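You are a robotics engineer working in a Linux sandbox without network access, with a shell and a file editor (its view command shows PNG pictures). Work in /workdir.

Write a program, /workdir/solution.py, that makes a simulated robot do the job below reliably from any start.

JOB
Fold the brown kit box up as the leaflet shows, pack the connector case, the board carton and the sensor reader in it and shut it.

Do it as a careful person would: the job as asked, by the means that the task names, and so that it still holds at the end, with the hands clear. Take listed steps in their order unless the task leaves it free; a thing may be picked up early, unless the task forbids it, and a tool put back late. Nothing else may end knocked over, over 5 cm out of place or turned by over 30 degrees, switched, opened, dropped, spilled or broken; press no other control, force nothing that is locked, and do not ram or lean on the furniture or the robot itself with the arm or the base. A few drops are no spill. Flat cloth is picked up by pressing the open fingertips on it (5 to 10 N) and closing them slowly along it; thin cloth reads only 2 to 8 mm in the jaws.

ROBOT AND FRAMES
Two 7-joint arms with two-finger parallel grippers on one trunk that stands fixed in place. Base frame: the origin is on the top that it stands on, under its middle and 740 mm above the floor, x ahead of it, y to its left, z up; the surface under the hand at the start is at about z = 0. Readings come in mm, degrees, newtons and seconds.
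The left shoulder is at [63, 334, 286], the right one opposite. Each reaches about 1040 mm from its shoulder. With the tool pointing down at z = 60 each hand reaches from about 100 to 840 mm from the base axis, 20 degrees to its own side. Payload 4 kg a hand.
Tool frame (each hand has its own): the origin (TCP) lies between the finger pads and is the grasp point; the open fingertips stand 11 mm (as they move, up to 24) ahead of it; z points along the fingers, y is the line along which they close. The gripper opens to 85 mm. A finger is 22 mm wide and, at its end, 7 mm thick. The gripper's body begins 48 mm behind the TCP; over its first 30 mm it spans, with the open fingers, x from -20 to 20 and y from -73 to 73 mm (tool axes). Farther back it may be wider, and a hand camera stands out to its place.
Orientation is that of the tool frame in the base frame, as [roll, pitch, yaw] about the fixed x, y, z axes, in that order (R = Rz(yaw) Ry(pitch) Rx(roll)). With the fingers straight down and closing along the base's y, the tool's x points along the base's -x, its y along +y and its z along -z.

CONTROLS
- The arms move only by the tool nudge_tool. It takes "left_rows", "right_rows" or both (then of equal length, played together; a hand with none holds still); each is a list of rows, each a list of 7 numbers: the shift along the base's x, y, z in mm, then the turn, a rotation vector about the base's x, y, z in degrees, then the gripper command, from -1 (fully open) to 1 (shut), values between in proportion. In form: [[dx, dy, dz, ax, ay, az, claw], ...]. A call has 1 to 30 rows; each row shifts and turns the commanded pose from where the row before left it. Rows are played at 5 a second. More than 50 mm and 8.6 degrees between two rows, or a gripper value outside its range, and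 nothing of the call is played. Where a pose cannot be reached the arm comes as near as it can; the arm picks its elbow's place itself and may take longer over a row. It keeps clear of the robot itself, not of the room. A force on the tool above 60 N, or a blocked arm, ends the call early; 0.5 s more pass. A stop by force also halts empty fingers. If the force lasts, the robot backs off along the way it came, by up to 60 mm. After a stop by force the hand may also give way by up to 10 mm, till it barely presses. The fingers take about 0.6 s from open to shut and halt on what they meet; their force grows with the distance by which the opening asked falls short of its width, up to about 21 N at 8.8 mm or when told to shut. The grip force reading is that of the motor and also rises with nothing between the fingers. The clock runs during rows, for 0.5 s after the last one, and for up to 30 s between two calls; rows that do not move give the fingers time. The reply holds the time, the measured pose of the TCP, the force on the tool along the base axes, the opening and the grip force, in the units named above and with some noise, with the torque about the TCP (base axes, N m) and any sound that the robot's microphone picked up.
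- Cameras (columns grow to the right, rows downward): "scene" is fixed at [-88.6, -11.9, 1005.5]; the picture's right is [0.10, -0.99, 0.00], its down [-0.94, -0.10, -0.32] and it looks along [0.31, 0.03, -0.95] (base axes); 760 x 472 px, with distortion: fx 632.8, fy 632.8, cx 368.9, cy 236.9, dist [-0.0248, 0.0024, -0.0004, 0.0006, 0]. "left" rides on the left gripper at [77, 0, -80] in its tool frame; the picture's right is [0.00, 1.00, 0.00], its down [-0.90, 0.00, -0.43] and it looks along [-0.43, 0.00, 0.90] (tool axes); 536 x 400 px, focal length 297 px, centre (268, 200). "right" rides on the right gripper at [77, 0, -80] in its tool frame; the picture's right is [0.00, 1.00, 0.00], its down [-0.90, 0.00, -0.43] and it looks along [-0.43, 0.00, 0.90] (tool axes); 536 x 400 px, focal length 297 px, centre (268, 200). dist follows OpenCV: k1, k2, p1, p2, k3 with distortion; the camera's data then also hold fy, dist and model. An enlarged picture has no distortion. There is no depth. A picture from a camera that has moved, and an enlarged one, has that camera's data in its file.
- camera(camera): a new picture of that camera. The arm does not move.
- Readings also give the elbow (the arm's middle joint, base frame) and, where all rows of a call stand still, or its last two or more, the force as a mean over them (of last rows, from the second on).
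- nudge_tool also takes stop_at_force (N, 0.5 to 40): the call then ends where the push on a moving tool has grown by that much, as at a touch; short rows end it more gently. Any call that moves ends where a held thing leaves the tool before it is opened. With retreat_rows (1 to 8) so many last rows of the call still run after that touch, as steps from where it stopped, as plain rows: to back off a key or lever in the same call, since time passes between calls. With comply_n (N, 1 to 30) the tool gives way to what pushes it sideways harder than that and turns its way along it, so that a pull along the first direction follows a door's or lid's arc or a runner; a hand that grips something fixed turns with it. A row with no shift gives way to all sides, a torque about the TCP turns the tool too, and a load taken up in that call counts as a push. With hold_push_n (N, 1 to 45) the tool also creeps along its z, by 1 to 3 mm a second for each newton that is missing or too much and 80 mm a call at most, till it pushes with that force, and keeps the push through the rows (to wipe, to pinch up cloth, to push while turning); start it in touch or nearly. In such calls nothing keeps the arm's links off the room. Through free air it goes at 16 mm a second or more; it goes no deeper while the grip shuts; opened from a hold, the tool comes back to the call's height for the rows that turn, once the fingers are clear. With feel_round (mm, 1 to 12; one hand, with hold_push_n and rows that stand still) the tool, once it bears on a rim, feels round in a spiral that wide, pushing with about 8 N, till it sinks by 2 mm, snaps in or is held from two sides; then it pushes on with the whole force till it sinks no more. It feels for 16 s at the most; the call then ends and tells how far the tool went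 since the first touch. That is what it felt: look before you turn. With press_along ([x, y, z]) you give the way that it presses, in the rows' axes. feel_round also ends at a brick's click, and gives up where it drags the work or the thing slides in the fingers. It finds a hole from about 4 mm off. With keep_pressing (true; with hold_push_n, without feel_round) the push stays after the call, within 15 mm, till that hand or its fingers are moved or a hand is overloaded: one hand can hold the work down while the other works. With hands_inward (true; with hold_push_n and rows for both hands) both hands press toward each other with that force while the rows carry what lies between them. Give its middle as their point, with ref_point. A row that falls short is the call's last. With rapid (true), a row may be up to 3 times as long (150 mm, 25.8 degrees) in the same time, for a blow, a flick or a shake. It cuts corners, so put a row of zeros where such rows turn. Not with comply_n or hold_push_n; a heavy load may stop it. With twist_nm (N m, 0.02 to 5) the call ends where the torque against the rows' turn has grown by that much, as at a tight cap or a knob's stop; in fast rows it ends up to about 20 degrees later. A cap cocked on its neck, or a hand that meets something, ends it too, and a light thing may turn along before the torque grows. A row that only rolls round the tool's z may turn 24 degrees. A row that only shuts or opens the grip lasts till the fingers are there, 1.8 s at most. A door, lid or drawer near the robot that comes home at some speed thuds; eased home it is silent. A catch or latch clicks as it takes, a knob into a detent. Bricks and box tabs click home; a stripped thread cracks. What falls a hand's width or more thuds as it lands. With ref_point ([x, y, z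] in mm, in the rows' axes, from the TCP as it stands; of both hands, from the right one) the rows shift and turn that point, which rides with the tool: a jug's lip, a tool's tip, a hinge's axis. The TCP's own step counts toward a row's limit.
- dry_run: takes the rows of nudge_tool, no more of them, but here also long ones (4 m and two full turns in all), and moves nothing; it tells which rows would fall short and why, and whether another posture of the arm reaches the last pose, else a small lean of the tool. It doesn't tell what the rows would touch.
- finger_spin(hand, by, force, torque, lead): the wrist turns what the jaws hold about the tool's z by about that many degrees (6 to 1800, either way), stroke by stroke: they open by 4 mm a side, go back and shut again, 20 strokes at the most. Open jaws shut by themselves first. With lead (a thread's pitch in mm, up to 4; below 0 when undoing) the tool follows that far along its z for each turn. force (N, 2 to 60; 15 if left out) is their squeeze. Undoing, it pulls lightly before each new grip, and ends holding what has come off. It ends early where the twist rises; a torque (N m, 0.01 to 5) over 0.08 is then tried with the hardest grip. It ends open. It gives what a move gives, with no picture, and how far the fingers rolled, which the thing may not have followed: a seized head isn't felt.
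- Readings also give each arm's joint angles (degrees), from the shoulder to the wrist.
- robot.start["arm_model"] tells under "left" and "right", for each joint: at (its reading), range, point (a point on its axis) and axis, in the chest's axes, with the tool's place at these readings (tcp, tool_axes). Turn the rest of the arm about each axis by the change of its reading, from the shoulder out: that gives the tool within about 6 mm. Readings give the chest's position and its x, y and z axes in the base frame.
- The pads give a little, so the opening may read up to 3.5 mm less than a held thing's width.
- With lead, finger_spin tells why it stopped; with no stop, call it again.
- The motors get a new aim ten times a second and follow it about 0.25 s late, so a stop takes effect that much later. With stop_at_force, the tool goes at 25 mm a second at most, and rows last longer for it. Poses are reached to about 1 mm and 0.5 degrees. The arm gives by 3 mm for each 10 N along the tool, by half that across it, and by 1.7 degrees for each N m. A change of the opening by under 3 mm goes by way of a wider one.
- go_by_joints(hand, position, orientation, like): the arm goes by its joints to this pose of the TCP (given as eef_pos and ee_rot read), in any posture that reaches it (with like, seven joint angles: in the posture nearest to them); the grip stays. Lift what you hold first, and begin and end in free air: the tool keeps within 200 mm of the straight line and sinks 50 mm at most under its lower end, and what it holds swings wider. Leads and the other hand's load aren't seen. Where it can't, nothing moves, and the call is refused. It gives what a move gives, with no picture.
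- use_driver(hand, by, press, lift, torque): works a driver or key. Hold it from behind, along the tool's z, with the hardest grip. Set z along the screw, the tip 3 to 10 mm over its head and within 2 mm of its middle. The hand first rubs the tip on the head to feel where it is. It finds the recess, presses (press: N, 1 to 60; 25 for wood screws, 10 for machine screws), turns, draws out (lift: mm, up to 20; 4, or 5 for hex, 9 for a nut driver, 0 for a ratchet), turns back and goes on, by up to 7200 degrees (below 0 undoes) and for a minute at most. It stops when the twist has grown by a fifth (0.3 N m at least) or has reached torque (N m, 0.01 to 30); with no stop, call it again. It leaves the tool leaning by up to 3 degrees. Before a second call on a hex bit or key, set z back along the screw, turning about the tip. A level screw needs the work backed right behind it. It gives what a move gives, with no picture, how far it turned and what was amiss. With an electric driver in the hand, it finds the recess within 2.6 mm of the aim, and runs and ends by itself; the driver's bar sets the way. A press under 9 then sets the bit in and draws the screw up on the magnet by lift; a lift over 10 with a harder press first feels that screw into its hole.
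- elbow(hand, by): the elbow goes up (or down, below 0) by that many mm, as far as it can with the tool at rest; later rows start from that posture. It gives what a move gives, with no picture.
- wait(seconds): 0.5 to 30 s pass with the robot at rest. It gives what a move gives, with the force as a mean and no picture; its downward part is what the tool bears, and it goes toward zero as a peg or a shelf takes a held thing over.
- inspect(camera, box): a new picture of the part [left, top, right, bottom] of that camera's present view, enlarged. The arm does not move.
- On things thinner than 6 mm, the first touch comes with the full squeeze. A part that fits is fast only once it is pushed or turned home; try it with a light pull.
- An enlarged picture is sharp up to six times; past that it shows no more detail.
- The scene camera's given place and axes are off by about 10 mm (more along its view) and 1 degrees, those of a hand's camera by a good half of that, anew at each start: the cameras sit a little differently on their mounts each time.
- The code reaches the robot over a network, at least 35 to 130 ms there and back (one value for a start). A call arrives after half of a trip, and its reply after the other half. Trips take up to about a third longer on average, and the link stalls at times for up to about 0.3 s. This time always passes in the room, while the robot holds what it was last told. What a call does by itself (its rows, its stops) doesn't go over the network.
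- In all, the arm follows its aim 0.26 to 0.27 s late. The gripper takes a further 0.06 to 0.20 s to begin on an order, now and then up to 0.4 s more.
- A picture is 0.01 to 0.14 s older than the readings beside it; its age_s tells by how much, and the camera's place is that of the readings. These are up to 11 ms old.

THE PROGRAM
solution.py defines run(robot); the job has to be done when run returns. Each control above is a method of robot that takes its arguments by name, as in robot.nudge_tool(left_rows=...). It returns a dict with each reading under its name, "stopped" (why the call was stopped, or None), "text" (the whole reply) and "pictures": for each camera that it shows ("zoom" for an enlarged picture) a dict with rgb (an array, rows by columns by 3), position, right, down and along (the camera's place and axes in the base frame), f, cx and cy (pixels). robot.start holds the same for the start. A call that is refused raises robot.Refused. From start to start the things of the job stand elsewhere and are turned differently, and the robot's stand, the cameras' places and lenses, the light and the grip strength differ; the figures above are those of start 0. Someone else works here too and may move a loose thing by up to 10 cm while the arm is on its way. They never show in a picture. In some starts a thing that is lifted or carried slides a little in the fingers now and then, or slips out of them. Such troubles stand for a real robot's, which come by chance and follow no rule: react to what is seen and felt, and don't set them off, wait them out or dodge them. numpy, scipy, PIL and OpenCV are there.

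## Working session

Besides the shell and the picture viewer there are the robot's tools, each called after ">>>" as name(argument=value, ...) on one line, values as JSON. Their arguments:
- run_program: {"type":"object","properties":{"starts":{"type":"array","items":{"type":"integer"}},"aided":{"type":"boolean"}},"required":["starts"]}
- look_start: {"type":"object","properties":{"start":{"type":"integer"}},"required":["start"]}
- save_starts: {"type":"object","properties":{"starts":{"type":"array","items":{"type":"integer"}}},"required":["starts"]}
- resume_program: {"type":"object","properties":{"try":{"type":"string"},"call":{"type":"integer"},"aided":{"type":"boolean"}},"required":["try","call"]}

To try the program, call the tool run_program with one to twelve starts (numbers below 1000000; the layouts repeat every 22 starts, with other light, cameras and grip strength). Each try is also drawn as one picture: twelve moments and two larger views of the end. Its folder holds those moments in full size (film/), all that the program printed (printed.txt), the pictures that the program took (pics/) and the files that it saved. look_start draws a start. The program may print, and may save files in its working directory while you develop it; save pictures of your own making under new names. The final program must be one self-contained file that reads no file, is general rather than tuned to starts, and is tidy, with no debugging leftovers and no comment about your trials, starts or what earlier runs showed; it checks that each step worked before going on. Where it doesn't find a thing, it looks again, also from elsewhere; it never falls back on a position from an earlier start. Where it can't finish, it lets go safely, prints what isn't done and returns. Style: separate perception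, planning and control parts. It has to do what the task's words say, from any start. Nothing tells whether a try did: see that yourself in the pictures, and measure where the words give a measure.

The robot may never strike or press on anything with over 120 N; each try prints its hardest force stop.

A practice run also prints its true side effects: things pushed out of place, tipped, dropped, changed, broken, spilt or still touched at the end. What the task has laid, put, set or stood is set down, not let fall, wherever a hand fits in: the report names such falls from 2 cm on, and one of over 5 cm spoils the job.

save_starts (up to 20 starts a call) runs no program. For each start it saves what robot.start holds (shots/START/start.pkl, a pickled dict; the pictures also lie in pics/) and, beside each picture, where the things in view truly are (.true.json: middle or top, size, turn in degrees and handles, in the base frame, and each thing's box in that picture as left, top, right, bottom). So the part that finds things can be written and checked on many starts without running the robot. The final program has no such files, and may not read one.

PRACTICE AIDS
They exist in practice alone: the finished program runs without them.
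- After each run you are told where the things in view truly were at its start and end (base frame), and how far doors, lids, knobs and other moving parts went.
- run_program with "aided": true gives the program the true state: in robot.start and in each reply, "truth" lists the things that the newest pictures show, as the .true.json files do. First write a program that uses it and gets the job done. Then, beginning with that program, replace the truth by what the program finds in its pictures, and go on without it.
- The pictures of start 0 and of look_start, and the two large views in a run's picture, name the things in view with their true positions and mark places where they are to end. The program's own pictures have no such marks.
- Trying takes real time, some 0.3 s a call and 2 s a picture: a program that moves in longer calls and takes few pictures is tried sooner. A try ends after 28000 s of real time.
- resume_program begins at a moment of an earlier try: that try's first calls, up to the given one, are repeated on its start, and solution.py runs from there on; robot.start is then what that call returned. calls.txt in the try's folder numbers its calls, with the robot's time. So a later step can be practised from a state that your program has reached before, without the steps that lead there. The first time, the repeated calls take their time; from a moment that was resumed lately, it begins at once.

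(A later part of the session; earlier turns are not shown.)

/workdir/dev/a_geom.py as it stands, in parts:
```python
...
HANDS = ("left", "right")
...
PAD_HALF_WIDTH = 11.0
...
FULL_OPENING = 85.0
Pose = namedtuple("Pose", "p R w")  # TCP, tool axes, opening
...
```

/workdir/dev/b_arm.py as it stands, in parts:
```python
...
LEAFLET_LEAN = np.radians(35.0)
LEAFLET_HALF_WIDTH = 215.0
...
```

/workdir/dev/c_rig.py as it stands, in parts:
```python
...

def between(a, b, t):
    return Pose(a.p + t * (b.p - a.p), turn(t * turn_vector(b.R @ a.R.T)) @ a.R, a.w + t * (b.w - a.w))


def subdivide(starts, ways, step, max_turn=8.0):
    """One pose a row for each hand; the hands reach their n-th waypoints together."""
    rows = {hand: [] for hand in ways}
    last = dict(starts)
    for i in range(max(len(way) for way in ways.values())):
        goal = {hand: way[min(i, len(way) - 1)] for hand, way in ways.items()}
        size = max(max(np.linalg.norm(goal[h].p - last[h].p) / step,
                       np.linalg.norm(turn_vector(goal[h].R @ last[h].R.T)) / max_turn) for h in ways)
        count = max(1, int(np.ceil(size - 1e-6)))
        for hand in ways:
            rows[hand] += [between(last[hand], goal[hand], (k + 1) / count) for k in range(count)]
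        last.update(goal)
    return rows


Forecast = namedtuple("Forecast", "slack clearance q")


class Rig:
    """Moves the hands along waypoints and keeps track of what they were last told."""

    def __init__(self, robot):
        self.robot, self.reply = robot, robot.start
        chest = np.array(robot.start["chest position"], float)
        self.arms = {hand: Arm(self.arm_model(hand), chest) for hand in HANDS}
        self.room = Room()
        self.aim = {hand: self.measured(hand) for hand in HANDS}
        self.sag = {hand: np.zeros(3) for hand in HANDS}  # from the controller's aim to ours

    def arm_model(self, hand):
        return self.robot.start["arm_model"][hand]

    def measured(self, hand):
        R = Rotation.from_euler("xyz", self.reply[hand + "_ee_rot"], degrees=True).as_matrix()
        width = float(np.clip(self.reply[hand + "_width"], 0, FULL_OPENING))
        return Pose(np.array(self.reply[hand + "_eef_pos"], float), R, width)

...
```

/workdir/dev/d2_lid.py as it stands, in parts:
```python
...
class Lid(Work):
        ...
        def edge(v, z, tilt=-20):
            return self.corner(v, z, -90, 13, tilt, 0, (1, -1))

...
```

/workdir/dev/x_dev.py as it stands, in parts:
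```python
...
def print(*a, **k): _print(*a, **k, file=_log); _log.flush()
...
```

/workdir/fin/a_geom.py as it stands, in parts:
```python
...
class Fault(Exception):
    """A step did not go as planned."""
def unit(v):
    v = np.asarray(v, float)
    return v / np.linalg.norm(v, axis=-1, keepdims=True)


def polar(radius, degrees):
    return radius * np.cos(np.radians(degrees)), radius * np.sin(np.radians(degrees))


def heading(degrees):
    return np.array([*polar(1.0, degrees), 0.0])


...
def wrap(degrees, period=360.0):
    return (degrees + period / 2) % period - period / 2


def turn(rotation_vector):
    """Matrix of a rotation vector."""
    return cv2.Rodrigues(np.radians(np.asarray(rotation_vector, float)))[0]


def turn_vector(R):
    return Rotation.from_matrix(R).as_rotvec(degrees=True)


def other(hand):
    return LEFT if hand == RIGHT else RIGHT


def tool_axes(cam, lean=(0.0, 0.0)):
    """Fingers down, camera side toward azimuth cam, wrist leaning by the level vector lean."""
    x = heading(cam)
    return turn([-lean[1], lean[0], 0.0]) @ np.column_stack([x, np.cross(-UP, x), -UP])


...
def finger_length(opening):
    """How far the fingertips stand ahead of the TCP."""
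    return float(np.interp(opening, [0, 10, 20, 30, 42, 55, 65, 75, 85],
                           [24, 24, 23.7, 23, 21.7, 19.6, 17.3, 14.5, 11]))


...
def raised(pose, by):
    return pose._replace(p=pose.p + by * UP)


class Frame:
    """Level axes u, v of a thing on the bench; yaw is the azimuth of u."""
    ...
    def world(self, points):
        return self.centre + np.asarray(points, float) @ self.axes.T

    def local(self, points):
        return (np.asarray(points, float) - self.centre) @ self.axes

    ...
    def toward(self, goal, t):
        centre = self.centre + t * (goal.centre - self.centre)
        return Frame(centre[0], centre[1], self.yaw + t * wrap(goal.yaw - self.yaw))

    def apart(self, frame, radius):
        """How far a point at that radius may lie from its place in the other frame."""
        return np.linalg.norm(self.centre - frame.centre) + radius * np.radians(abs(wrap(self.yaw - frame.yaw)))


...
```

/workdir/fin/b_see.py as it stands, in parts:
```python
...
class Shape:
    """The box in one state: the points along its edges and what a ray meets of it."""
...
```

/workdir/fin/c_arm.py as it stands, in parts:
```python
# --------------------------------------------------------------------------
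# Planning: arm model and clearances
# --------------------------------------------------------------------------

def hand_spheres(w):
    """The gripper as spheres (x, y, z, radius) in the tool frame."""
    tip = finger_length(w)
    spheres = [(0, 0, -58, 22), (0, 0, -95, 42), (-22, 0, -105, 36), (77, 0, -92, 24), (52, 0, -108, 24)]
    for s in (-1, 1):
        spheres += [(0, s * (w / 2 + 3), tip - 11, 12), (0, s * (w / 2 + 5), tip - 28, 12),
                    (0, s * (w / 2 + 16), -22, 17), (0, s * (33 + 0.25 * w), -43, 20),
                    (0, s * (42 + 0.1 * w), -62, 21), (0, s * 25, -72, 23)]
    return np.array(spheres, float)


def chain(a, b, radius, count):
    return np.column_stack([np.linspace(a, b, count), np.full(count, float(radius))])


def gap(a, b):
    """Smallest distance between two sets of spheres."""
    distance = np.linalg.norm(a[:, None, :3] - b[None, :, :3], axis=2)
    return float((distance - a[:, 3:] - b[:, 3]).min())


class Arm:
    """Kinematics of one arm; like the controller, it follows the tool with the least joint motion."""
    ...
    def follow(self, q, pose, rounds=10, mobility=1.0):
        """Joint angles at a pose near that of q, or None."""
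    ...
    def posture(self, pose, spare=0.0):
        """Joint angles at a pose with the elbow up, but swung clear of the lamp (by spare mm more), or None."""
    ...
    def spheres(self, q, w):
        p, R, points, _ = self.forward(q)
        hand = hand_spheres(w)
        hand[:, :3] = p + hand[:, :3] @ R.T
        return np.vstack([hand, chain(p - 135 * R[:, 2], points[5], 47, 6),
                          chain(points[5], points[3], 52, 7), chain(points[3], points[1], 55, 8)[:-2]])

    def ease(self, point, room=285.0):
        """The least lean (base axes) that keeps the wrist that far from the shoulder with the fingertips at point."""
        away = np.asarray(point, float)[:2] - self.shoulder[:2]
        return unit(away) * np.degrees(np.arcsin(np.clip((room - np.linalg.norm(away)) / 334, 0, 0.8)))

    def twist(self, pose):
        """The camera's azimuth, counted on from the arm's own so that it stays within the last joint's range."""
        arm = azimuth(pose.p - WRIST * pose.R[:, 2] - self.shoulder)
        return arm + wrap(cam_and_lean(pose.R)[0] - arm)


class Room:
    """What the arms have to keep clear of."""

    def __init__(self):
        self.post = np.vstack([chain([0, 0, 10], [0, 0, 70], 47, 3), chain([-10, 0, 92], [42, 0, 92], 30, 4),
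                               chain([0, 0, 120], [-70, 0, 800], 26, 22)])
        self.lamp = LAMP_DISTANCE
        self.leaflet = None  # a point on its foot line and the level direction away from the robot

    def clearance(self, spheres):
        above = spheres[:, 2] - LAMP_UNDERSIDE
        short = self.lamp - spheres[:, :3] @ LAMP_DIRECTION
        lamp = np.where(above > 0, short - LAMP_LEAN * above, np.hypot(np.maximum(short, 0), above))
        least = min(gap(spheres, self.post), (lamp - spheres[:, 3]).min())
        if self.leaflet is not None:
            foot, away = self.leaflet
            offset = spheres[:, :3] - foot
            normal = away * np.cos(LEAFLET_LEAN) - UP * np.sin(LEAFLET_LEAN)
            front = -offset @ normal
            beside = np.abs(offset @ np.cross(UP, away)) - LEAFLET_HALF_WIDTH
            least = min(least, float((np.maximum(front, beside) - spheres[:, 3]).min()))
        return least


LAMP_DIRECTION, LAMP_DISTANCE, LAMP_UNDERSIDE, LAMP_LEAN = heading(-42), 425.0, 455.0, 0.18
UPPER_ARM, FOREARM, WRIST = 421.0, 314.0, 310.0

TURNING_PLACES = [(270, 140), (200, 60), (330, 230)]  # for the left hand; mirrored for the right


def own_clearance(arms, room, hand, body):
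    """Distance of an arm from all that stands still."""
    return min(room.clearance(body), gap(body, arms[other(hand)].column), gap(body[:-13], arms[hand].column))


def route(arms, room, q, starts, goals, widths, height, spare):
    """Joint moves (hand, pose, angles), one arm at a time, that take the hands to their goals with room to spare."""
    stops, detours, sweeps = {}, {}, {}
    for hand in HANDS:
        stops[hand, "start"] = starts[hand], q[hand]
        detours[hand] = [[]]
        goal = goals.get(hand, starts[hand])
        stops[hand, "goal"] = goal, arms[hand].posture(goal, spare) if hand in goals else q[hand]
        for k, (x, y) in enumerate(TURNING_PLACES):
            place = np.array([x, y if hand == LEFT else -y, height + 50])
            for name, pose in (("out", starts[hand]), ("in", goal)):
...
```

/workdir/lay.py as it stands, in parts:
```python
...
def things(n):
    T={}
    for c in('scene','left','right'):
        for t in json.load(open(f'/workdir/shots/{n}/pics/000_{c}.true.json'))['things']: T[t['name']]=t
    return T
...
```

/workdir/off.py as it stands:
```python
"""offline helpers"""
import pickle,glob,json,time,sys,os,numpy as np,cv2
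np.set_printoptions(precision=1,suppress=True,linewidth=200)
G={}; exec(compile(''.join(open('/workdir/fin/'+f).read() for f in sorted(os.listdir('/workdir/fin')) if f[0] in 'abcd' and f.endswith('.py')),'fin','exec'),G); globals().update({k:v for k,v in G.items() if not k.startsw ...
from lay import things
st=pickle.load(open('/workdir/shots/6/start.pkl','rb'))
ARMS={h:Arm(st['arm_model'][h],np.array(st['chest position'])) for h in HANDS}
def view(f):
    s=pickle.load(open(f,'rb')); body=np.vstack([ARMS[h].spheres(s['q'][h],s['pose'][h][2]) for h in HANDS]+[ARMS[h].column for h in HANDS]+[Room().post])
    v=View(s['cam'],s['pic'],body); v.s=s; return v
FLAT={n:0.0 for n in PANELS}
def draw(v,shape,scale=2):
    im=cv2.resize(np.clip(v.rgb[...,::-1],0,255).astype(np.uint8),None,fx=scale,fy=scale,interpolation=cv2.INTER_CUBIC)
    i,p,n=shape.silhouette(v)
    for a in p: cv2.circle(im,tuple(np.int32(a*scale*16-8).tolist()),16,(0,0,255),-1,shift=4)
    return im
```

```bash
cd /workdir/fin && python3 - <<'E'
s=open('c_arm.py').read()
a=s.index('class Room:'); b=s.index('def route(')
head=s[:a].replace('''def hand_spheres(w):''','''UPPER_ARM, FOREARM, WRIST = 421.0, 314.0, 310.0
LAMP_DIRECTION, LAMP_DISTANCE, LAMP_UNDERSIDE, LAMP_LEAN = heading(-42), 425.0, 455.0, 0.18  # at its nearest
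TURNING_PLACES = [(270, 140), (200, 60), (330, 230)]  # for the left hand; mirrored for the right


def hand_spheres(w):''').replace("# Planning: arm model and clearances","# Planning")
a=head.index('\n    def twist'); head=head[:a]+'\n\n'
mid='''def between(a, b, t):
    return Pose(a.p + t * (b.p - a.p), turn(t * turn_vector(b.R @ a.R.T)) @ a.R, a.w + t * (b.w - a.w))


def subdivide(starts, ways, step, max_turn=8.0):
    """One pose a row for each hand; the hands reach their n-th waypoints together."""
    rows = {hand: [] for hand in ways}
    last = dict(starts)
    for i in range(max(len(way) for way in ways.values())):
        goal = {hand: way[min(i, len(way) - 1)] for hand, way in ways.items()}
        size = max(max(np.linalg.norm(goal[h].p - last[h].p) / step,
                       np.linalg.norm(turn_vector(goal[h].R @ last[h].R.T)) / max_turn) for h in ways)
        count = max(1, int(np.ceil(size - 1e-6)))
        for hand in ways:
            rows[hand] += [between(last[hand], goal[hand], (k + 1) / count) for k in range(count)]
        last.update(goal)
    return rows


Forecast = namedtuple("Forecast", "slack clearance q")


class Room:
    """The two arms and what they have to keep clear of."""

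    def __init__(self, start):
        chest = np.array(start["chest position"], float)
        self.arms = {hand: Arm(start["arm_model"][hand], chest) for hand in HANDS}
        self.post = np.vstack([chain([0, 0, 10], [0, 0, 70], 47, 3), chain([-10, 0, 92], [42, 0, 92], 30, 4),
                               chain([0, 0, 120], [-70, 0, 800], 26, 22)])
        self.leaflet = Frame(370, 0, 0)  # nearer than it can stand, until it is seen

    def body(self, q, widths):
        return np.vstack([self.post] + [part for hand, arm in self.arms.items()
                                        for part in (arm.column, arm.spheres(q[hand], widths[hand]))])

    def off_leaflet(self, points):
        u, v, z = self.leaflet.local(points).T
        across, up = polar(1.0, LEAFLET_LEAN)
        return np.maximum(z * up - u * across, np.abs(v) - LEAFLET_HALF_WIDTH - 10)

    def clearance(self, hand, body):
        """Distance of an arm from all that stands still."""
        above = body[:, 2] - LAMP_UNDERSIDE
        short = LAMP_DISTANCE - body[:, :3] @ LAMP_DIRECTION
        lamp = np.where(above > 0, short - LAMP_LEAN * above, np.hypot(np.maximum(short, 0), above))
        return min((np.minimum(lamp, self.off_leaflet(body[:, :3])) - body[:, 3]).min(), gap(body, self.post),
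                   gap(body, self.arms[other(hand)].column), gap(body[:-13], self.arms[hand].column))

    def forecast(self, rows, q, widths, floor=-np.inf):
        """Least joint slack and clearance along rows of poses, and the joint angles at their end."""
        q = dict(q)
        bodies = {hand: self.arms[hand].spheres(q[hand], widths[hand]) for hand in HANDS}
        slack = clearance = np.inf
        for i in range(len(next(iter(rows.values())))):
            for hand, poses in rows.items():
                arm = self.arms[hand]
                q[hand] = arm.follow(q[hand], poses[i])
                if q[hand] is None:
                    return Forecast(-np.inf, -np.inf, None)
                bodies[hand] = arm.spheres(q[hand], poses[i].w)
                slack = min(slack, arm.slack(q[hand]))
                clearance = min(clearance, self.clearance(hand, bodies[hand]))
            clearance = min(clearance, gap(bodies[LEFT], bodies[RIGHT]))
            if min(slack, clearance) < floor:
                break
        return Forecast(slack, clearance, q)


'''
tail=s[b:].replace("def route(arms, room, q,","def route(room, q,").replace("    stops, detours, sweeps = {}, {}, {}","    arms, stops, detours, sweeps = room.arms, {}, {}, {}").replace("own_clearance(arms, room, hand, body)","room.clearance(hand, body)")
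open('c_arm.py','w').write(head+mid+tail)
E
cat > d_plan.py <<'E'


RESTS = {LEFT: Pose(np.array([290.0, 290.0, 210.0]), tool_axes(0), FULL_OPENING),
         RIGHT: Pose(np.array([235.0, -245.0, 185.0]), tool_axes(-45), FULL_OPENING)}


def lookout(room, hand, cam, target, w):
    """A pose on the hand's own side from which its camera, turned to cam, sees the target above the fingers."""
    p, lean = target * [1, 1, 0] + [0, 115 if hand == LEFT else -115, 180], np.zeros(2)
    for _ in range(4):
        R = tool_axes(cam, lean)
        lean = lean + np.degrees(R @ unit([-0.22, 0, 1]) - unit(target - p - R @ [77, 0, -80]))[:2]
        lean *= min(1.0, 13 / np.linalg.norm(lean))
    return Pose(p, tool_axes(cam, lean), w)


WING_U, WING_V = 102.6, 160.0
Carry = namedtuple("Carry", "frames grips")  # grips: the camera side and the added lean of each hand


def clamp(room, frame, grips, clear, height):
    """Both hands with their shut fingers that far from the wings' edges, never leaning out over the card."""
    poses = {}
    for hand, s in ((LEFT, -1), (RIGHT, 1)):
        cam, extra = grips[hand]
        point = (s * (WING_U + PAD_HALF_WIDTH + clear), WING_V, height)
        lean = room.arms[hand].ease(frame.world(point)) @ frame.axes[:2, :2]
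        poses[hand] = frame.tip(point, cam, (s * np.clip(s * lean[0], -8, 2), np.clip(lean[1] + extra, -20, 20)))
    return poses


def carry_frames(room, start, goal):
    """The blank's way, drawn back wherever it would meet the leaflet."""
    frames = []
    for t in np.linspace(0, 1, 13)[1:]:
        frame = start.toward(goal, t)
        over = room.leaflet.local(frame.world(BLANK_CORNERS))[:, 0].max() + 8
        frames.append(Frame(*(frame.centre - max(over, 0) * room.leaflet.axes[:, 0])[:2], frame.yaw))
    return frames


def plan_carry(room, start, goal):
    """How to slide the blank between both hands."""
    frames, best = carry_frames(room, start, goal), (-3.0, None)
    for extra, left, right in itertools.product((0, 12, -12), (0, 180), (0, 180)):
        grips = {LEFT: (left, 0), RIGHT: (right, extra)}
        first = clamp(room, start, grips, 8, 50)
        q = {hand: room.arms[hand].posture(first[hand]) for hand in HANDS}
        if any(angles is None for angles in q.values()):
            continue
        way = [clamp(room, start, grips, 8, 0)] + [clamp(room, frame, grips, 0, 0) for frame in frames]
        rows = subdivide(first, {hand: [poses[hand] for poses in way] for hand in HANDS}, 39.0)
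        slack, clearance, _ = room.forecast(rows, q, dict.fromkeys(HANDS, 0.0), best[0])
        if min(3 * slack, clearance) > best[0]:
            best = min(3 * slack, clearance), grips
        if best[0] > 12:
            break
    if best[1] is None:
        raise Fault("no way to slide the blank")
    return Carry(frames, best[1])


def elbow_room(frames, point):
    """How far a point on the bench is from the blank in any of these places."""
    return min(-cv2.pointPolygonTest(np.float32(panel.outline), tuple(frame.local(point)[:2].tolist()), True)
               for frame in frames for panel in PANELS.values())


def item_spheres(name, frame, z=0.0):
    width, length = np.array(ITEMS[name]) / 2 - 6
    points = [(u, v, z + 9.5) for u in np.linspace(-width, width, 4) for v in np.linspace(-length, length, 7)]
    return np.column_stack([frame.world(points), np.full(len(points), 8.0)])


def box_spheres(frame, angles):
    points = Shape(frame, angles).points[::2]
    return np.column_stack([points, np.zeros(len(points))])


GRIP_HEIGHT, OVER_WALL = 4.0, 50.0  # of the fingertips over an item's underside; of that over the bench
PARKING = [(305, 295), (305, 390), (220, 300), (220, 395), (265, -300), (320, -290), (205, -300), (270, -385)]
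Grip = namedtuple("Grip", "hand cam pitch width")  # cam in the item's axes; pitch leans the wrist to the camera side
Stage = namedtuple("Stage", "frame z pitch")


def holding(grip, stage, w):
    """The hand's pose with the item at that stage."""
    return stage.frame.tip((0, 0, stage.z + GRIP_HEIGHT), grip.cam, stage.pitch * heading(grip.cam)[:2], grip.width)._replace(w=w)


def ways_across(grip, start, goal, box):
    """Ways for an item, the lower ones first; from behind the raised lid they lead round its far edge."""
    def stages(*places):
        return [Stage(frame, z, grip.pitch) for frame, z in places]
    ways = [stages((start, z), (goal, z)) for z in (10.0, 26.0, OVER_WALL)]
    for u, pitch in ((124, 0), (122, -8), (132, 0)):
        beside = [Stage(Frame(*box.world((u, v, 0))[:2], box.yaw - grip.cam), OVER_WALL, pitch) for v in (230, 30)]
        ways.append(stages((start, OVER_WALL)) + beside + stages((goal, OVER_WALL)))
    return ways + [stages((start, 150.0), (goal, 150.0))]


def plan_move(room, name, start, goals, cams, box, things):
    """A grip and the stages that take an item from start to one of the goals (frame, floor), or None."""
    options = []
    for hand, cam, pitch, (k, (goal, floor)) in itertools.product(
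            HANDS, cams, (0, 9, -9, 18, -18, 27, -27, 36, -36), enumerate(goals)):
        grip = Grip(hand, cam, pitch, ITEMS[name][0 if cam % 180 else 1])
        across = (start.centre[1] > 0) != (hand == LEFT)
        for end in (goal, Frame(*goal.centre[:2], goal.yaw + 180)):
            cost = abs(pitch) + abs(wrap(end.yaw - start.yaw)) / 10 + 40 * across + np.linalg.norm(end.centre - start.centre) / 12
            options.append((cost, grip, end, floor))
    resting = {hand: room.arms[hand].posture(RESTS[hand]) for hand in HANDS}
    postures = {}

    def reachable(grip, stage):
        """Joint angles for the hand over that stage, if it can also go down to it."""
        key = grip, *stage.frame.centre, stage.frame.yaw
        if key not in postures:
            pose = holding(grip, stage, min(grip.width + 16, FULL_OPENING))
            q = room.arms[grip.hand].posture(raised(pose, 70))
            fine = q is not None and passes(grip, q, raised(pose, 70), [pose])
            postures[key] = q if fine else None
        return postures[key]

    def passes(grip, q, first, poses):
        rows = subdivide({grip.hand: first}, {grip.hand: poses}, 35.0)
        slack, clearance, _ = room.forecast(rows, {**resting, grip.hand: q}, dict.fromkeys(HANDS, FULL_OPENING), 2)
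        return slack > 2 and clearance > 2

    def unhindered(grip, stages):
        for a, b in zip(stages, stages[1:]):
            for t in np.linspace(0, 1, int(a.frame.apart(b.frame, 70) / 12) + 2):
                stage = Stage(a.frame.toward(b.frame, t), a.z + t * (b.z - a.z), a.pitch + t * (b.pitch - a.pitch))
                item = item_spheres(name, stage.frame, stage.z)
                if (gap(np.vstack([item, spheres_at(holding(grip, stage, grip.width))]), things) < 5
                        or room.off_leaflet(item[:, :3]).min() < 12 or gap(item, room.post) < 8):
                    return False
        return True

    for _, grip, goal, floor in sorted(options, key=lambda option: option[0]):
        first, last = Stage(start, 0.0, grip.pitch), Stage(goal, floor, grip.pitch)
        open_hand = holding(grip, first, min(grip.width + 16, FULL_OPENING))
        q = reachable(grip, first) if gap(spheres_at(open_hand), things[things[:, 2] > 6]) > -3 else None
        if q is None or reachable(grip, last) is None:
            continue
        for way in ways_across(grip, start, goal, box):
            if unhindered(grip, way) and passes(grip, q, raised(open_hand, 70),
                                                [holding(grip, stage, grip.width) for stage in way + [last]]):
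                return grip, way + [last]
    return None
E
python3 - <<'E'
s=open('/workdir/fin/c_arm.py').read()
s=s.replace('''def hand_spheres(w):
    """The gripper as spheres (x, y, z, radius) in the tool frame."""
    tip = finger_length(w)
''','''def spheres_at(pose):
    """The gripper as spheres (x, y, z, radius)."""
    w, tip = pose.w, finger_length(pose.w)
''').replace('''    return np.array(spheres, float)
''','''    spheres = np.array(spheres, float)
    return np.column_stack([pose.p + spheres[:, :3] @ pose.R.T, spheres[:, 3]])
''').replace('''        hand = hand_spheres(w)
        hand[:, :3] = p + hand[:, :3] @ R.T
        return np.vstack([hand, chain''','''        return np.vstack([spheres_at(Pose(p, R, w)), chain''')
open('/workdir/fin/c_arm.py','w').write(s)
s=open('/workdir/off.py').read()
s=s.replace("ARMS={h:Arm(st['arm_model'][h],np.array(st['chest position'])) for h in HANDS}","ROOM=Room(st); ARMS=ROOM.arms").replace("Room().post","ROOM.post")
open('/workdir/off.py','w').write(s)
E
cd /workdir; cat > t4.py <<'E'
from off import *
FOLD=Frame(232,-30,0); LIDP=Frame(240,-75,0)
OPEN=dict(FLAT,**{'far side':89,'near side':89,'far back ear':83,'near back ear':83,'far front ear':89,'near front ear':89,'front wall':89,'wall top':88,'inner wall':92,'back wall':42,'lid':3,'far wing':87,'near wing':87,'flap':52})
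SLOT={'connector case':(-42,(90,-90)),'board carton':(34,(90,-90)),'sensor reader':(-8,(0,180))}
def fr(t): return Frame(*t['centre'][:2],t['yaw'])
for n in map(int,sys.argv[1:]):
    T=things(n); t=T['box leaflet']; ROOM.leaflet=Frame(*(np.array(t['centre'])-96.5*heading(t['yaw']+90))[:2],t['yaw']+90)
    b=fr(T['brown kit box']); t0=time.time(); s='%d '%n
    try: c=plan_carry(ROOM,b,FOLD); s+=str(list(c.grips.values()))
    except Fault: s+='NOCARRY'
    frames=carry_frames(ROOM,b,FOLD); items={k:fr(T[k]) for k in ITEMS}
    def free(p): return min(elbow_room(frames,p)-8,elbow_room([FOLD,LIDP],p)-45, elbow_room([b],p)+10)
    for k in ITEMS:
        if min(free(p) for p in item_spheres(k,items[k])[::3,:3])>8: continue
        goals=[(Frame(x,y,90),0.0) for x,y in PARKING if free(np.array([x,y,0.]))>38 and all(np.linalg.norm(items[o].centre[:2]-(x,y))>84 for o in ITEMS if o!=k)]
        th=np.vstack([box_spheres(b,FLAT)]+[item_spheres(o,items[o]) for o in ITEMS if o!=k])
        r=plan_move(ROOM,k,items[k],goals,(0,90,180,-90),b,th)
        if r is None: s+=' | PARK %s FAIL(%d)'%(k[:4],len(goals)); continue
        g,w=r; items[k]=w[-1].frame; s+=' | park %s %s%d p%d z%d>%s'%(k[:4],g.hand[0],g.cam,g.pitch,w[0].z,items[k].centre[:2].astype(int))
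    for k in ITEMS:
        u,cams=SLOT[k]; th=np.vstack([box_spheres(LIDP,OPEN)]+[item_spheres(o,items[o]) for o in ITEMS if o!=k]); goal=Frame(*LIDP.world((u,3,0))[:2],0)
        r=plan_move(ROOM,k,items[k],[(goal,3.0)],cams,LIDP,th); items[k]=goal
        if r is None: s+=' | PACK %s FAIL'%k[:4]; continue
        g,w=r; s+=' | %s %s%d p%d z%d n%d'%(k[:4],g.hand[0],wrap(g.cam+w[-1].frame.yaw),g.pitch,w[0].z,len(w))
    print(s,'%.0fs'%(time.time()-t0),flush=True)
E
(python3 t4.py $(seq 0 2 21) > /tmp/a.txt 2>&1 & python3 t4.py $(seq 1 2 21) > /tmp/b.txt 2>&1; wait); cat /tmp/a.txt /tmp/b.txt
```

```text
0 [(0, 0), (180, 0)] | park boar l90 p-18 z50>[220 395] | park sens r180 p27 z10>[ 265 -300] | conn l-90 p9 z50 n5 | boar l-90 p-18 z50 n5 | sens r0 p27 z50 n3 7s
2 [(0, 0), (180, 0)] | park conn l0 p0 z26>[305 390] | park boar l0 p-9 z10>[305 295] | park sens r0 p27 z10>[ 265 -300] | conn l90 p0 z50 n5 | boar l-90 p9 z50 n5 | sens r0 p27 z50 n3 6s
4 NOCARRY | PARK sens FAIL(4) | PACK conn FAIL | boar l-90 p9 z50 n5 | sens l0 p0 z50 n3 10s
6 [(0, 0), (0, 0)] | conn r90 p-9 z150 n3 | boar l-90 p-18 z50 n5 | PACK sens FAIL 8s
8 [(0, 0), (180, 0)] | park conn l90 p27 z10>[220 300] | park sens r180 p27 z10>[ 265 -300] | conn l90 p18 z50 n5 | boar l90 p0 z50 n5 | sens r0 p27 z50 n3 6s
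10 [(180, 0), (0, 0)] | park conn l-90 p27 z10>[220 300] | park boar l0 p0 z150>[305 390] | park sens r0 p27 z10>[ 265 -300] | conn l90 p18 z50 n5 | boar l90 p0 z50 n5 | sens r0 p27 z50 n3 8s
12 [(180, 0), (0, 0)] | park boar l90 p27 z10>[220 395] | park sens r180 p27 z10>[ 265 -300] | conn l90 p18 z50 n5 | boar l90 p18 z50 n5 | sens r0 p27 z50 n3 7s
14 [(0, 0), (0, -12)] | park conn l0 p0 z50>[305 390] | park boar l180 p27 z10>[305 295] | park sens r0 p27 z10>[ 265 -300] | conn l90 p0 z50 n5 | boar l-90 p9 z50 n5 | sens r0 p27 z50 n3 6s
16 NOCARRY | park sens r0 p27 z10>[ 265 -300] | PACK conn FAIL | boar l-90 p-9 z50 n5 | sens r0 p27 z50 n3 24s
18 NOCARRY | park sens r0 p27 z10>[ 265 -300] | conn l-90 p-27 z150 n3 | boar l-90 p0 z50 n5 | sens r0 p27 z50 n3 8s
20 [(0, 0), (180, 0)] | park conn l0 p0 z26>[305 390] | park boar l0 p-9 z10>[305 295] | park sens r0 p27 z10>[ 265 -300] | conn l-90 p0 z50 n5 | boar l-90 p9 z50 n5 | sens r0 p27 z50 n3 9s
1 NOCARRY | park sens r0 p27 z10>[ 265 -300] | conn l90 p27 z50 n5 | boar l-90 p0 z50 n5 | sens r0 p27 z50 n3 6s
3 [(0, 0), (0, 0)] | park conn l90 p9 z10>[305 295] | park boar l90 p0 z26>[305 390] | park sens r0 p27 z10>[ 265 -300] | conn l90 p9 z50 n5 | boar l90 p0 z50 n5 | sens r0 p27 z50 n3 7s
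5 [(0, 0), (180, 0)] | park conn l180 p18 z150>[305 295] | park boar l0 p0 z50>[305 390] | park sens r0 p36 z10>[ 265 -300] | conn l-90 p9 z50 n5 | boar l90 p0 z50 n5 | sens r0 p27 z50 n3 10s
7 [(0, 0), (180, 0)] | PARK conn FAIL(1) | park sens r180 p36 z10>[ 265 -300] | conn l-90 p0 z50 n5 | boar l-90 p-18 z50 n5 | sens r0 p27 z50 n3 14s
9 [(0, 0), (180, -12)] | park boar l180 p9 z10>[305 295] | conn r90 p0 z150 n3 | boar l-90 p9 z50 n5 | sens l0 p9 z50 n3 12s
11 NOCARRY | park sens r0 p-27 z10>[ 265 -300] | conn l90 p27 z50 n5 | boar l-90 p0 z50 n5 | sens r0 p27 z50 n3 7s
13 [(180, 0), (180, -12)] | park conn l0 p0 z26>[305 390] | park boar l0 p9 z10>[305 295] | PARK sens FAIL(5) | conn l-90 p0 z50 n5 | boar l90 p9 z50 n5 | PACK sens FAIL 15s
15 [(0, 0), (180, -12)] | park conn l-90 p18 z10>[220 300] | park boar l0 p0 z26>[305 390] | park sens r0 p27 z10>[ 265 -300] | conn l90 p18 z50 n5 | boar l90 p0 z50 n5 | sens r0 p27 z50 n3 6s
17 [(180, 0), (0, 0)] | park conn l0 p9 z10>[305 295] | park boar l90 p27 z10>[220 300] | park sens l-90 p0 z150>[305 390] | conn l90 p9 z50 n5 | boar l90 p18 z50 n5 | sens l0 p0 z50 n5 14s
19 [(0, 0), (180, -12)] | park boar l90 p18 z10>[305 295] | PACK conn FAIL | boar l90 p9 z50 n5 | PACK sens FAIL 7s
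21 [(0, 0), (180, 0)] | park conn l-90 p27 z10>[220 300] | park boar l0 p0 z10>[305 390] | park sens r0 p27 z10>[ 265 -300] | conn l90 p18 z50 n5 | boar l90 p0 z50 n5 | sens r0 p27 z50 n3 7s
```

```bash
cd /workdir && ls -la . fin dev && cat fin/a_geom.py
```

```text
.:
total 4700
drwxr-xr-x 11 agent agent    4096 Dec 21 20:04 .
drwxr-xr-x 22 root  root     4096 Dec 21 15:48 ..
-rw-r--r--  1 agent agent    2650 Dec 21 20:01 cal052.pkl
-rw-r--r--  1 agent agent     955 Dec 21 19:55 chk.py
drwxr-xr-x  2 agent agent    4096 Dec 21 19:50 dev
drwxr-xr-x  2 agent agent    4096 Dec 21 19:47 dev_bak_051
-rw-r--r--  1 agent agent    2223 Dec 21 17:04 fake.py
drwxr-xr-x  2 agent agent    4096 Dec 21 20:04 fin
-rw-r--r--  1 agent agent    1095 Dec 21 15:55 geo0.py
-rwxr-xr-x  1 agent agent     206 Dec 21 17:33 last.sh
-rw-r--r--  1 agent agent    2121 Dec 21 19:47 lay.py
-rw-r--r--  1 agent agent 4656128 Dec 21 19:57 meanblank.npy
-rwxr-xr-x  1 agent agent     127 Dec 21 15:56 mk.sh
-rw-r--r--  1 agent agent     678 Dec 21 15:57 mont.py
-rw-r--r--  1 agent agent    1008 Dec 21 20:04 off.py
drwxr-xr-x  2 agent agent    4096 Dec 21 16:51 old
drwxr-xr-x  2 agent agent    4096 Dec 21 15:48 pics
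drwxr-xr-x 59 agent agent    4096 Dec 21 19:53 runs
-rw-r--r--  1 agent agent    1110 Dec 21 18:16 s_ear.py
-rw-r--r--  1 agent agent    1577 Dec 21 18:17 s_ear2.py
-rw-r--r--  1 agent agent    1990 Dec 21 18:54 s_lid.py
-rw-r--r--  1 agent agent     923 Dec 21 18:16 search.py
drwxr-xr-x 24 agent agent    4096 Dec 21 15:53 shots
-rw-r--r--  1 agent agent   26600 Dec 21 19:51 solution.py
drwxr-xr-x  3 agent agent    4096 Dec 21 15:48 start0
-rw-r--r--  1 agent agent    1087 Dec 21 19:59 t1.py
-rw-r--r--  1 agent agent    1340 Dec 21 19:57 t2.py
-rw-r--r--  1 agent agent    1218 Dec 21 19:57 t3.py
-rw-r--r--  1 agent agent    2033 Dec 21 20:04 t4.py
drwxr-xr-x  2 agent agent    4096 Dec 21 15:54 v
-rw-r--r--  1 agent agent     885 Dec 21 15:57 vis.py

dev:
total 88
drwxr-xr-x  2 agent agent  4096 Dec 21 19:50 .
drwxr-xr-x 11 agent agent  4096 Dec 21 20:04 ..
-rw-r--r--  1 agent agent  3590 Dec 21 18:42 a_geom.py
-rw-r--r--  1 agent agent  9422 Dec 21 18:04 b_arm.py
-rw-r--r--  1 agent agent  7762 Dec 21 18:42 c_rig.py
-rw-r--r--  1 agent agent  8842 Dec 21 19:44 d2_lid.py
-rw-r--r--  1 agent agent 11126 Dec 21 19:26 d_steps.py
-rw-r--r--  1 agent agent   879 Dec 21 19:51 e10.py
-rw-r--r--  1 agent agent   754 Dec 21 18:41 e5.py
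-rw-r--r--  1 agent agent   824 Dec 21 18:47 e6.py
-rw-r--r--  1 agent agent   773 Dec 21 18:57 e7.py
-rw-r--r--  1 agent agent   647 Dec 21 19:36 e8.py
-rw-r--r--  1 agent agent   898 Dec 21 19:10 e9.py
-rw-r--r--  1 agent agent  4947 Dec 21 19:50 x_dev.py

fin:
total 52
drwxr-xr-x  2 agent agent  4096 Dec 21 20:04 .
drwxr-xr-x 11 agent agent  4096 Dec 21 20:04 ..
-rw-r--r--  1 agent agent  6574 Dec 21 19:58 a_geom.py
-rw-r--r--  1 agent agent 16202 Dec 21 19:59 b_see.py
-rw-r--r--  1 agent agent 11113 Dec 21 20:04 c_arm.py
-rw-r--r--  1 agent agent  7617 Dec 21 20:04 d_plan.py
"""Fold the brown kit box, pack the connector case, the board carton and the sensor reader, and shut it.

Parts: geometry, perception, planning, control, and the job made of them.  Lengths are in mm, angles in degrees.
"""
import itertools
import re
from collections import namedtuple

import cv2
import numpy as np
from scipy.optimize import least_squares
from scipy.spatial.transform import Rotation

# --------------------------------------------------------------------------
# Geometry
# --------------------------------------------------------------------------

HANDS = LEFT, RIGHT = "left", "right"
UP = np.array([0.0, 0.0, 1.0])
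PAD_HALF_WIDTH, PAD_THICKNESS, FULL_OPENING = 11.0, 6.5, 85.0

Pose = namedtuple("Pose", "p R w")  # TCP, tool axes, opening


class Fault(Exception):
    """A step did not go as planned."""


def unit(v):
    v = np.asarray(v, float)
    return v / np.linalg.norm(v, axis=-1, keepdims=True)


def polar(radius, degrees):
    return radius * np.cos(np.radians(degrees)), radius * np.sin(np.radians(degrees))


def heading(degrees):
    return np.array([*polar(1.0, degrees), 0.0])


def azimuth(v):
    return float(np.degrees(np.arctan2(v[1], v[0])))


def wrap(degrees, period=360.0):
    return (degrees + period / 2) % period - period / 2


def turn(rotation_vector):
    """Matrix of a rotation vector."""
    return cv2.Rodrigues(np.radians(np.asarray(rotation_vector, float)))[0]


def turn_vector(R):
    return Rotation.from_matrix(R).as_rotvec(degrees=True)


def other(hand):
    return LEFT if hand == RIGHT else RIGHT


def tool_axes(cam, lean=(0.0, 0.0)):
    """Fingers down, camera side toward azimuth cam, wrist leaning by the level vector lean."""
    x = heading(cam)
    return turn([-lean[1], lean[0], 0.0]) @ np.column_stack([x, np.cross(-UP, x), -UP])


def cam_and_lean(R):
    """The inverse of tool_axes."""
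    back = -R[:, 2]
    flat = np.hypot(back[0], back[1])
    lean = back[:2] * (np.degrees(np.arctan2(flat, back[2])) / max(flat, 1e-9))
    return azimuth(turn([lean[1], -lean[0], 0.0]) @ R[:, 0]), lean


def finger_length(opening):
    """How far the fingertips stand ahead of the TCP."""
    return float(np.interp(opening, [0, 10, 20, 30, 42, 55, 65, 75, 85],
                           [24, 24, 23.7, 23, 21.7, 19.6, 17.3, 14.5, 11]))


def tip_pose(point, R, w=0.0, offset=0.0):
    """The fingertips' middle (plus offset along tool y) over point, their lowest corner at its height."""
    p = np.asarray(point, float) - R @ [0.0, offset, finger_length(w)]
    drop = PAD_HALF_WIDTH * abs(R[2, 0]) + (w / 2 + PAD_THICKNESS) * abs(R[2, 1]) - finger_length(w) * R[2, 2]
    return Pose(np.array([p[0], p[1], point[2] + drop]), R, w)


def raised(pose, by):
    return pose._replace(p=pose.p + by * UP)


class Frame:
    """Level axes u, v of a thing on the bench; yaw is the azimuth of u."""

    def __init__(self, x, y, yaw):
        self.centre, self.yaw = np.array([x, y, 0.0]), float(yaw)
        self.axes = np.column_stack([heading(yaw), heading(yaw + 90), UP])

    def world(self, points):
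        return self.centre + np.asarray(points, float) @ self.axes.T

    def local(self, points):
        return (np.asarray(points, float) - self.centre) @ self.axes

    def place(self, pose):
        """A pose given in these axes, in the base frame."""
        return Pose(self.world(pose.p), self.axes @ pose.R, pose.w)

    def tip(self, point, cam, lean=(0.0, 0.0), w=0.0):
        return self.place(tip_pose(point, tool_axes(cam, lean), w))

    def toward(self, goal, t):
        centre = self.centre + t * (goal.centre - self.centre)
        return Frame(centre[0], centre[1], self.yaw + t * wrap(goal.yaw - self.yaw))

    def apart(self, frame, radius):
        """How far a point at that radius may lie from its place in the other frame."""
        return np.linalg.norm(self.centre - frame.centre) + radius * np.radians(abs(wrap(self.yaw - frame.yaw)))


# The blank, with v toward the lid.  It is worked with u pointing away from the robot, hence "far" and "near".
CARD, CREASE_Z = 3.0, 1.5
BASE_U, BASE_V, SIDE_V, WALL, LID_U, LID_V = 76.5, 56.6, 53.3, 39.0, 72.0, 198.7
SIDES = {"far": 1, "near": -1}
ENDS = {"back": 1, "front": -1}

Panel = namedtuple("Panel", "parent hinge out outline")  # out: azimuth from the hinge to the free edge


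def mirrored(half):
    return half + [(-u, v) for u, v in half[::-1]]


def blank_panels():
    panels = {
        "base": Panel(None, None, None, mirrored([(BASE_U, -BASE_V), (BASE_U, BASE_V)])),
        "front wall": Panel("base", (0, -BASE_V), -90, mirrored([(76.5, -BASE_V), (76.5, -96)])),
        "wall top": Panel("front wall", (0, -96), -90, mirrored([(73.3, -96), (73.3, -103)])),
        "inner wall": Panel("wall top", (0, -103), -90, mirrored([(73.3, -103), (70.3, -138.3)])),
        "back wall": Panel("base", (0, BASE_V), 90, mirrored([(76.5, BASE_V), (76.5, 95.6)])),
        "lid": Panel("back wall", (0, 95.6), 90, mirrored([(72.7, 95.6), (72.7, 199.5)])),
        "flap": Panel("lid", (0, LID_V), 90, mirrored([(67, LID_V), (55.6, 229.7)]))}
    for side, s in SIDES.items():
        def flipped(outline):
            return [(s * u, v) for u, v in outline]
        panels[f"{side} side"] = Panel("base", (s * BASE_U, 0), 90 - 90 * s, flipped(
            [(BASE_U, -SIDE_V), (115.5, -SIDE_V), (115.5, SIDE_V), (BASE_U, SIDE_V)]))
        panels[f"{side} wing"] = Panel("lid", (s * LID_U, 0), 90 - 90 * s, flipped(
            [(LID_U, 101), (84, 107.8), (95, 119.8), (102.7, 138.5), (102.7, 180.9), (LID_U, 192.1)]))
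        for end, t in ENDS.items():
            reach = 99.7 if t > 0 else 102.7
            panels[f"{side} {end} ear"] = Panel(f"{side} side", (0, t * SIDE_V), 90 * t, flipped(
                [(79.5, t * SIDE_V), (113.6, t * SIDE_V), (113.6, t * (reach - 20)), (103, t * reach), (79.5, t * reach)]))
    return panels


PANELS = blank_panels()
BLANK_CORNERS = np.array([(u, v, 0.0) for panel in PANELS.values() for u, v in panel.outline])


def placements(frame, angles):
    """Rotation and shift that take each panel from the flat blank to its place."""
    placed = {"base": (frame.axes, frame.centre)}
    for name, panel in list(PANELS.items())[1:]:
        R, t = placed[panel.parent]
        fold, hinge = turn(heading(panel.out - 90) * angles[name]), np.array([*panel.hinge, CREASE_Z])
        placed[name] = R @ fold, t + R @ (hinge - fold @ hinge)
    return placed


ITEM_HEIGHT = 17.0
ITEMS = {"connector case": (32.0, 70.0), "board carton": (48.0, 62.0), "sensor reader": (28.0, 66.0)}
```

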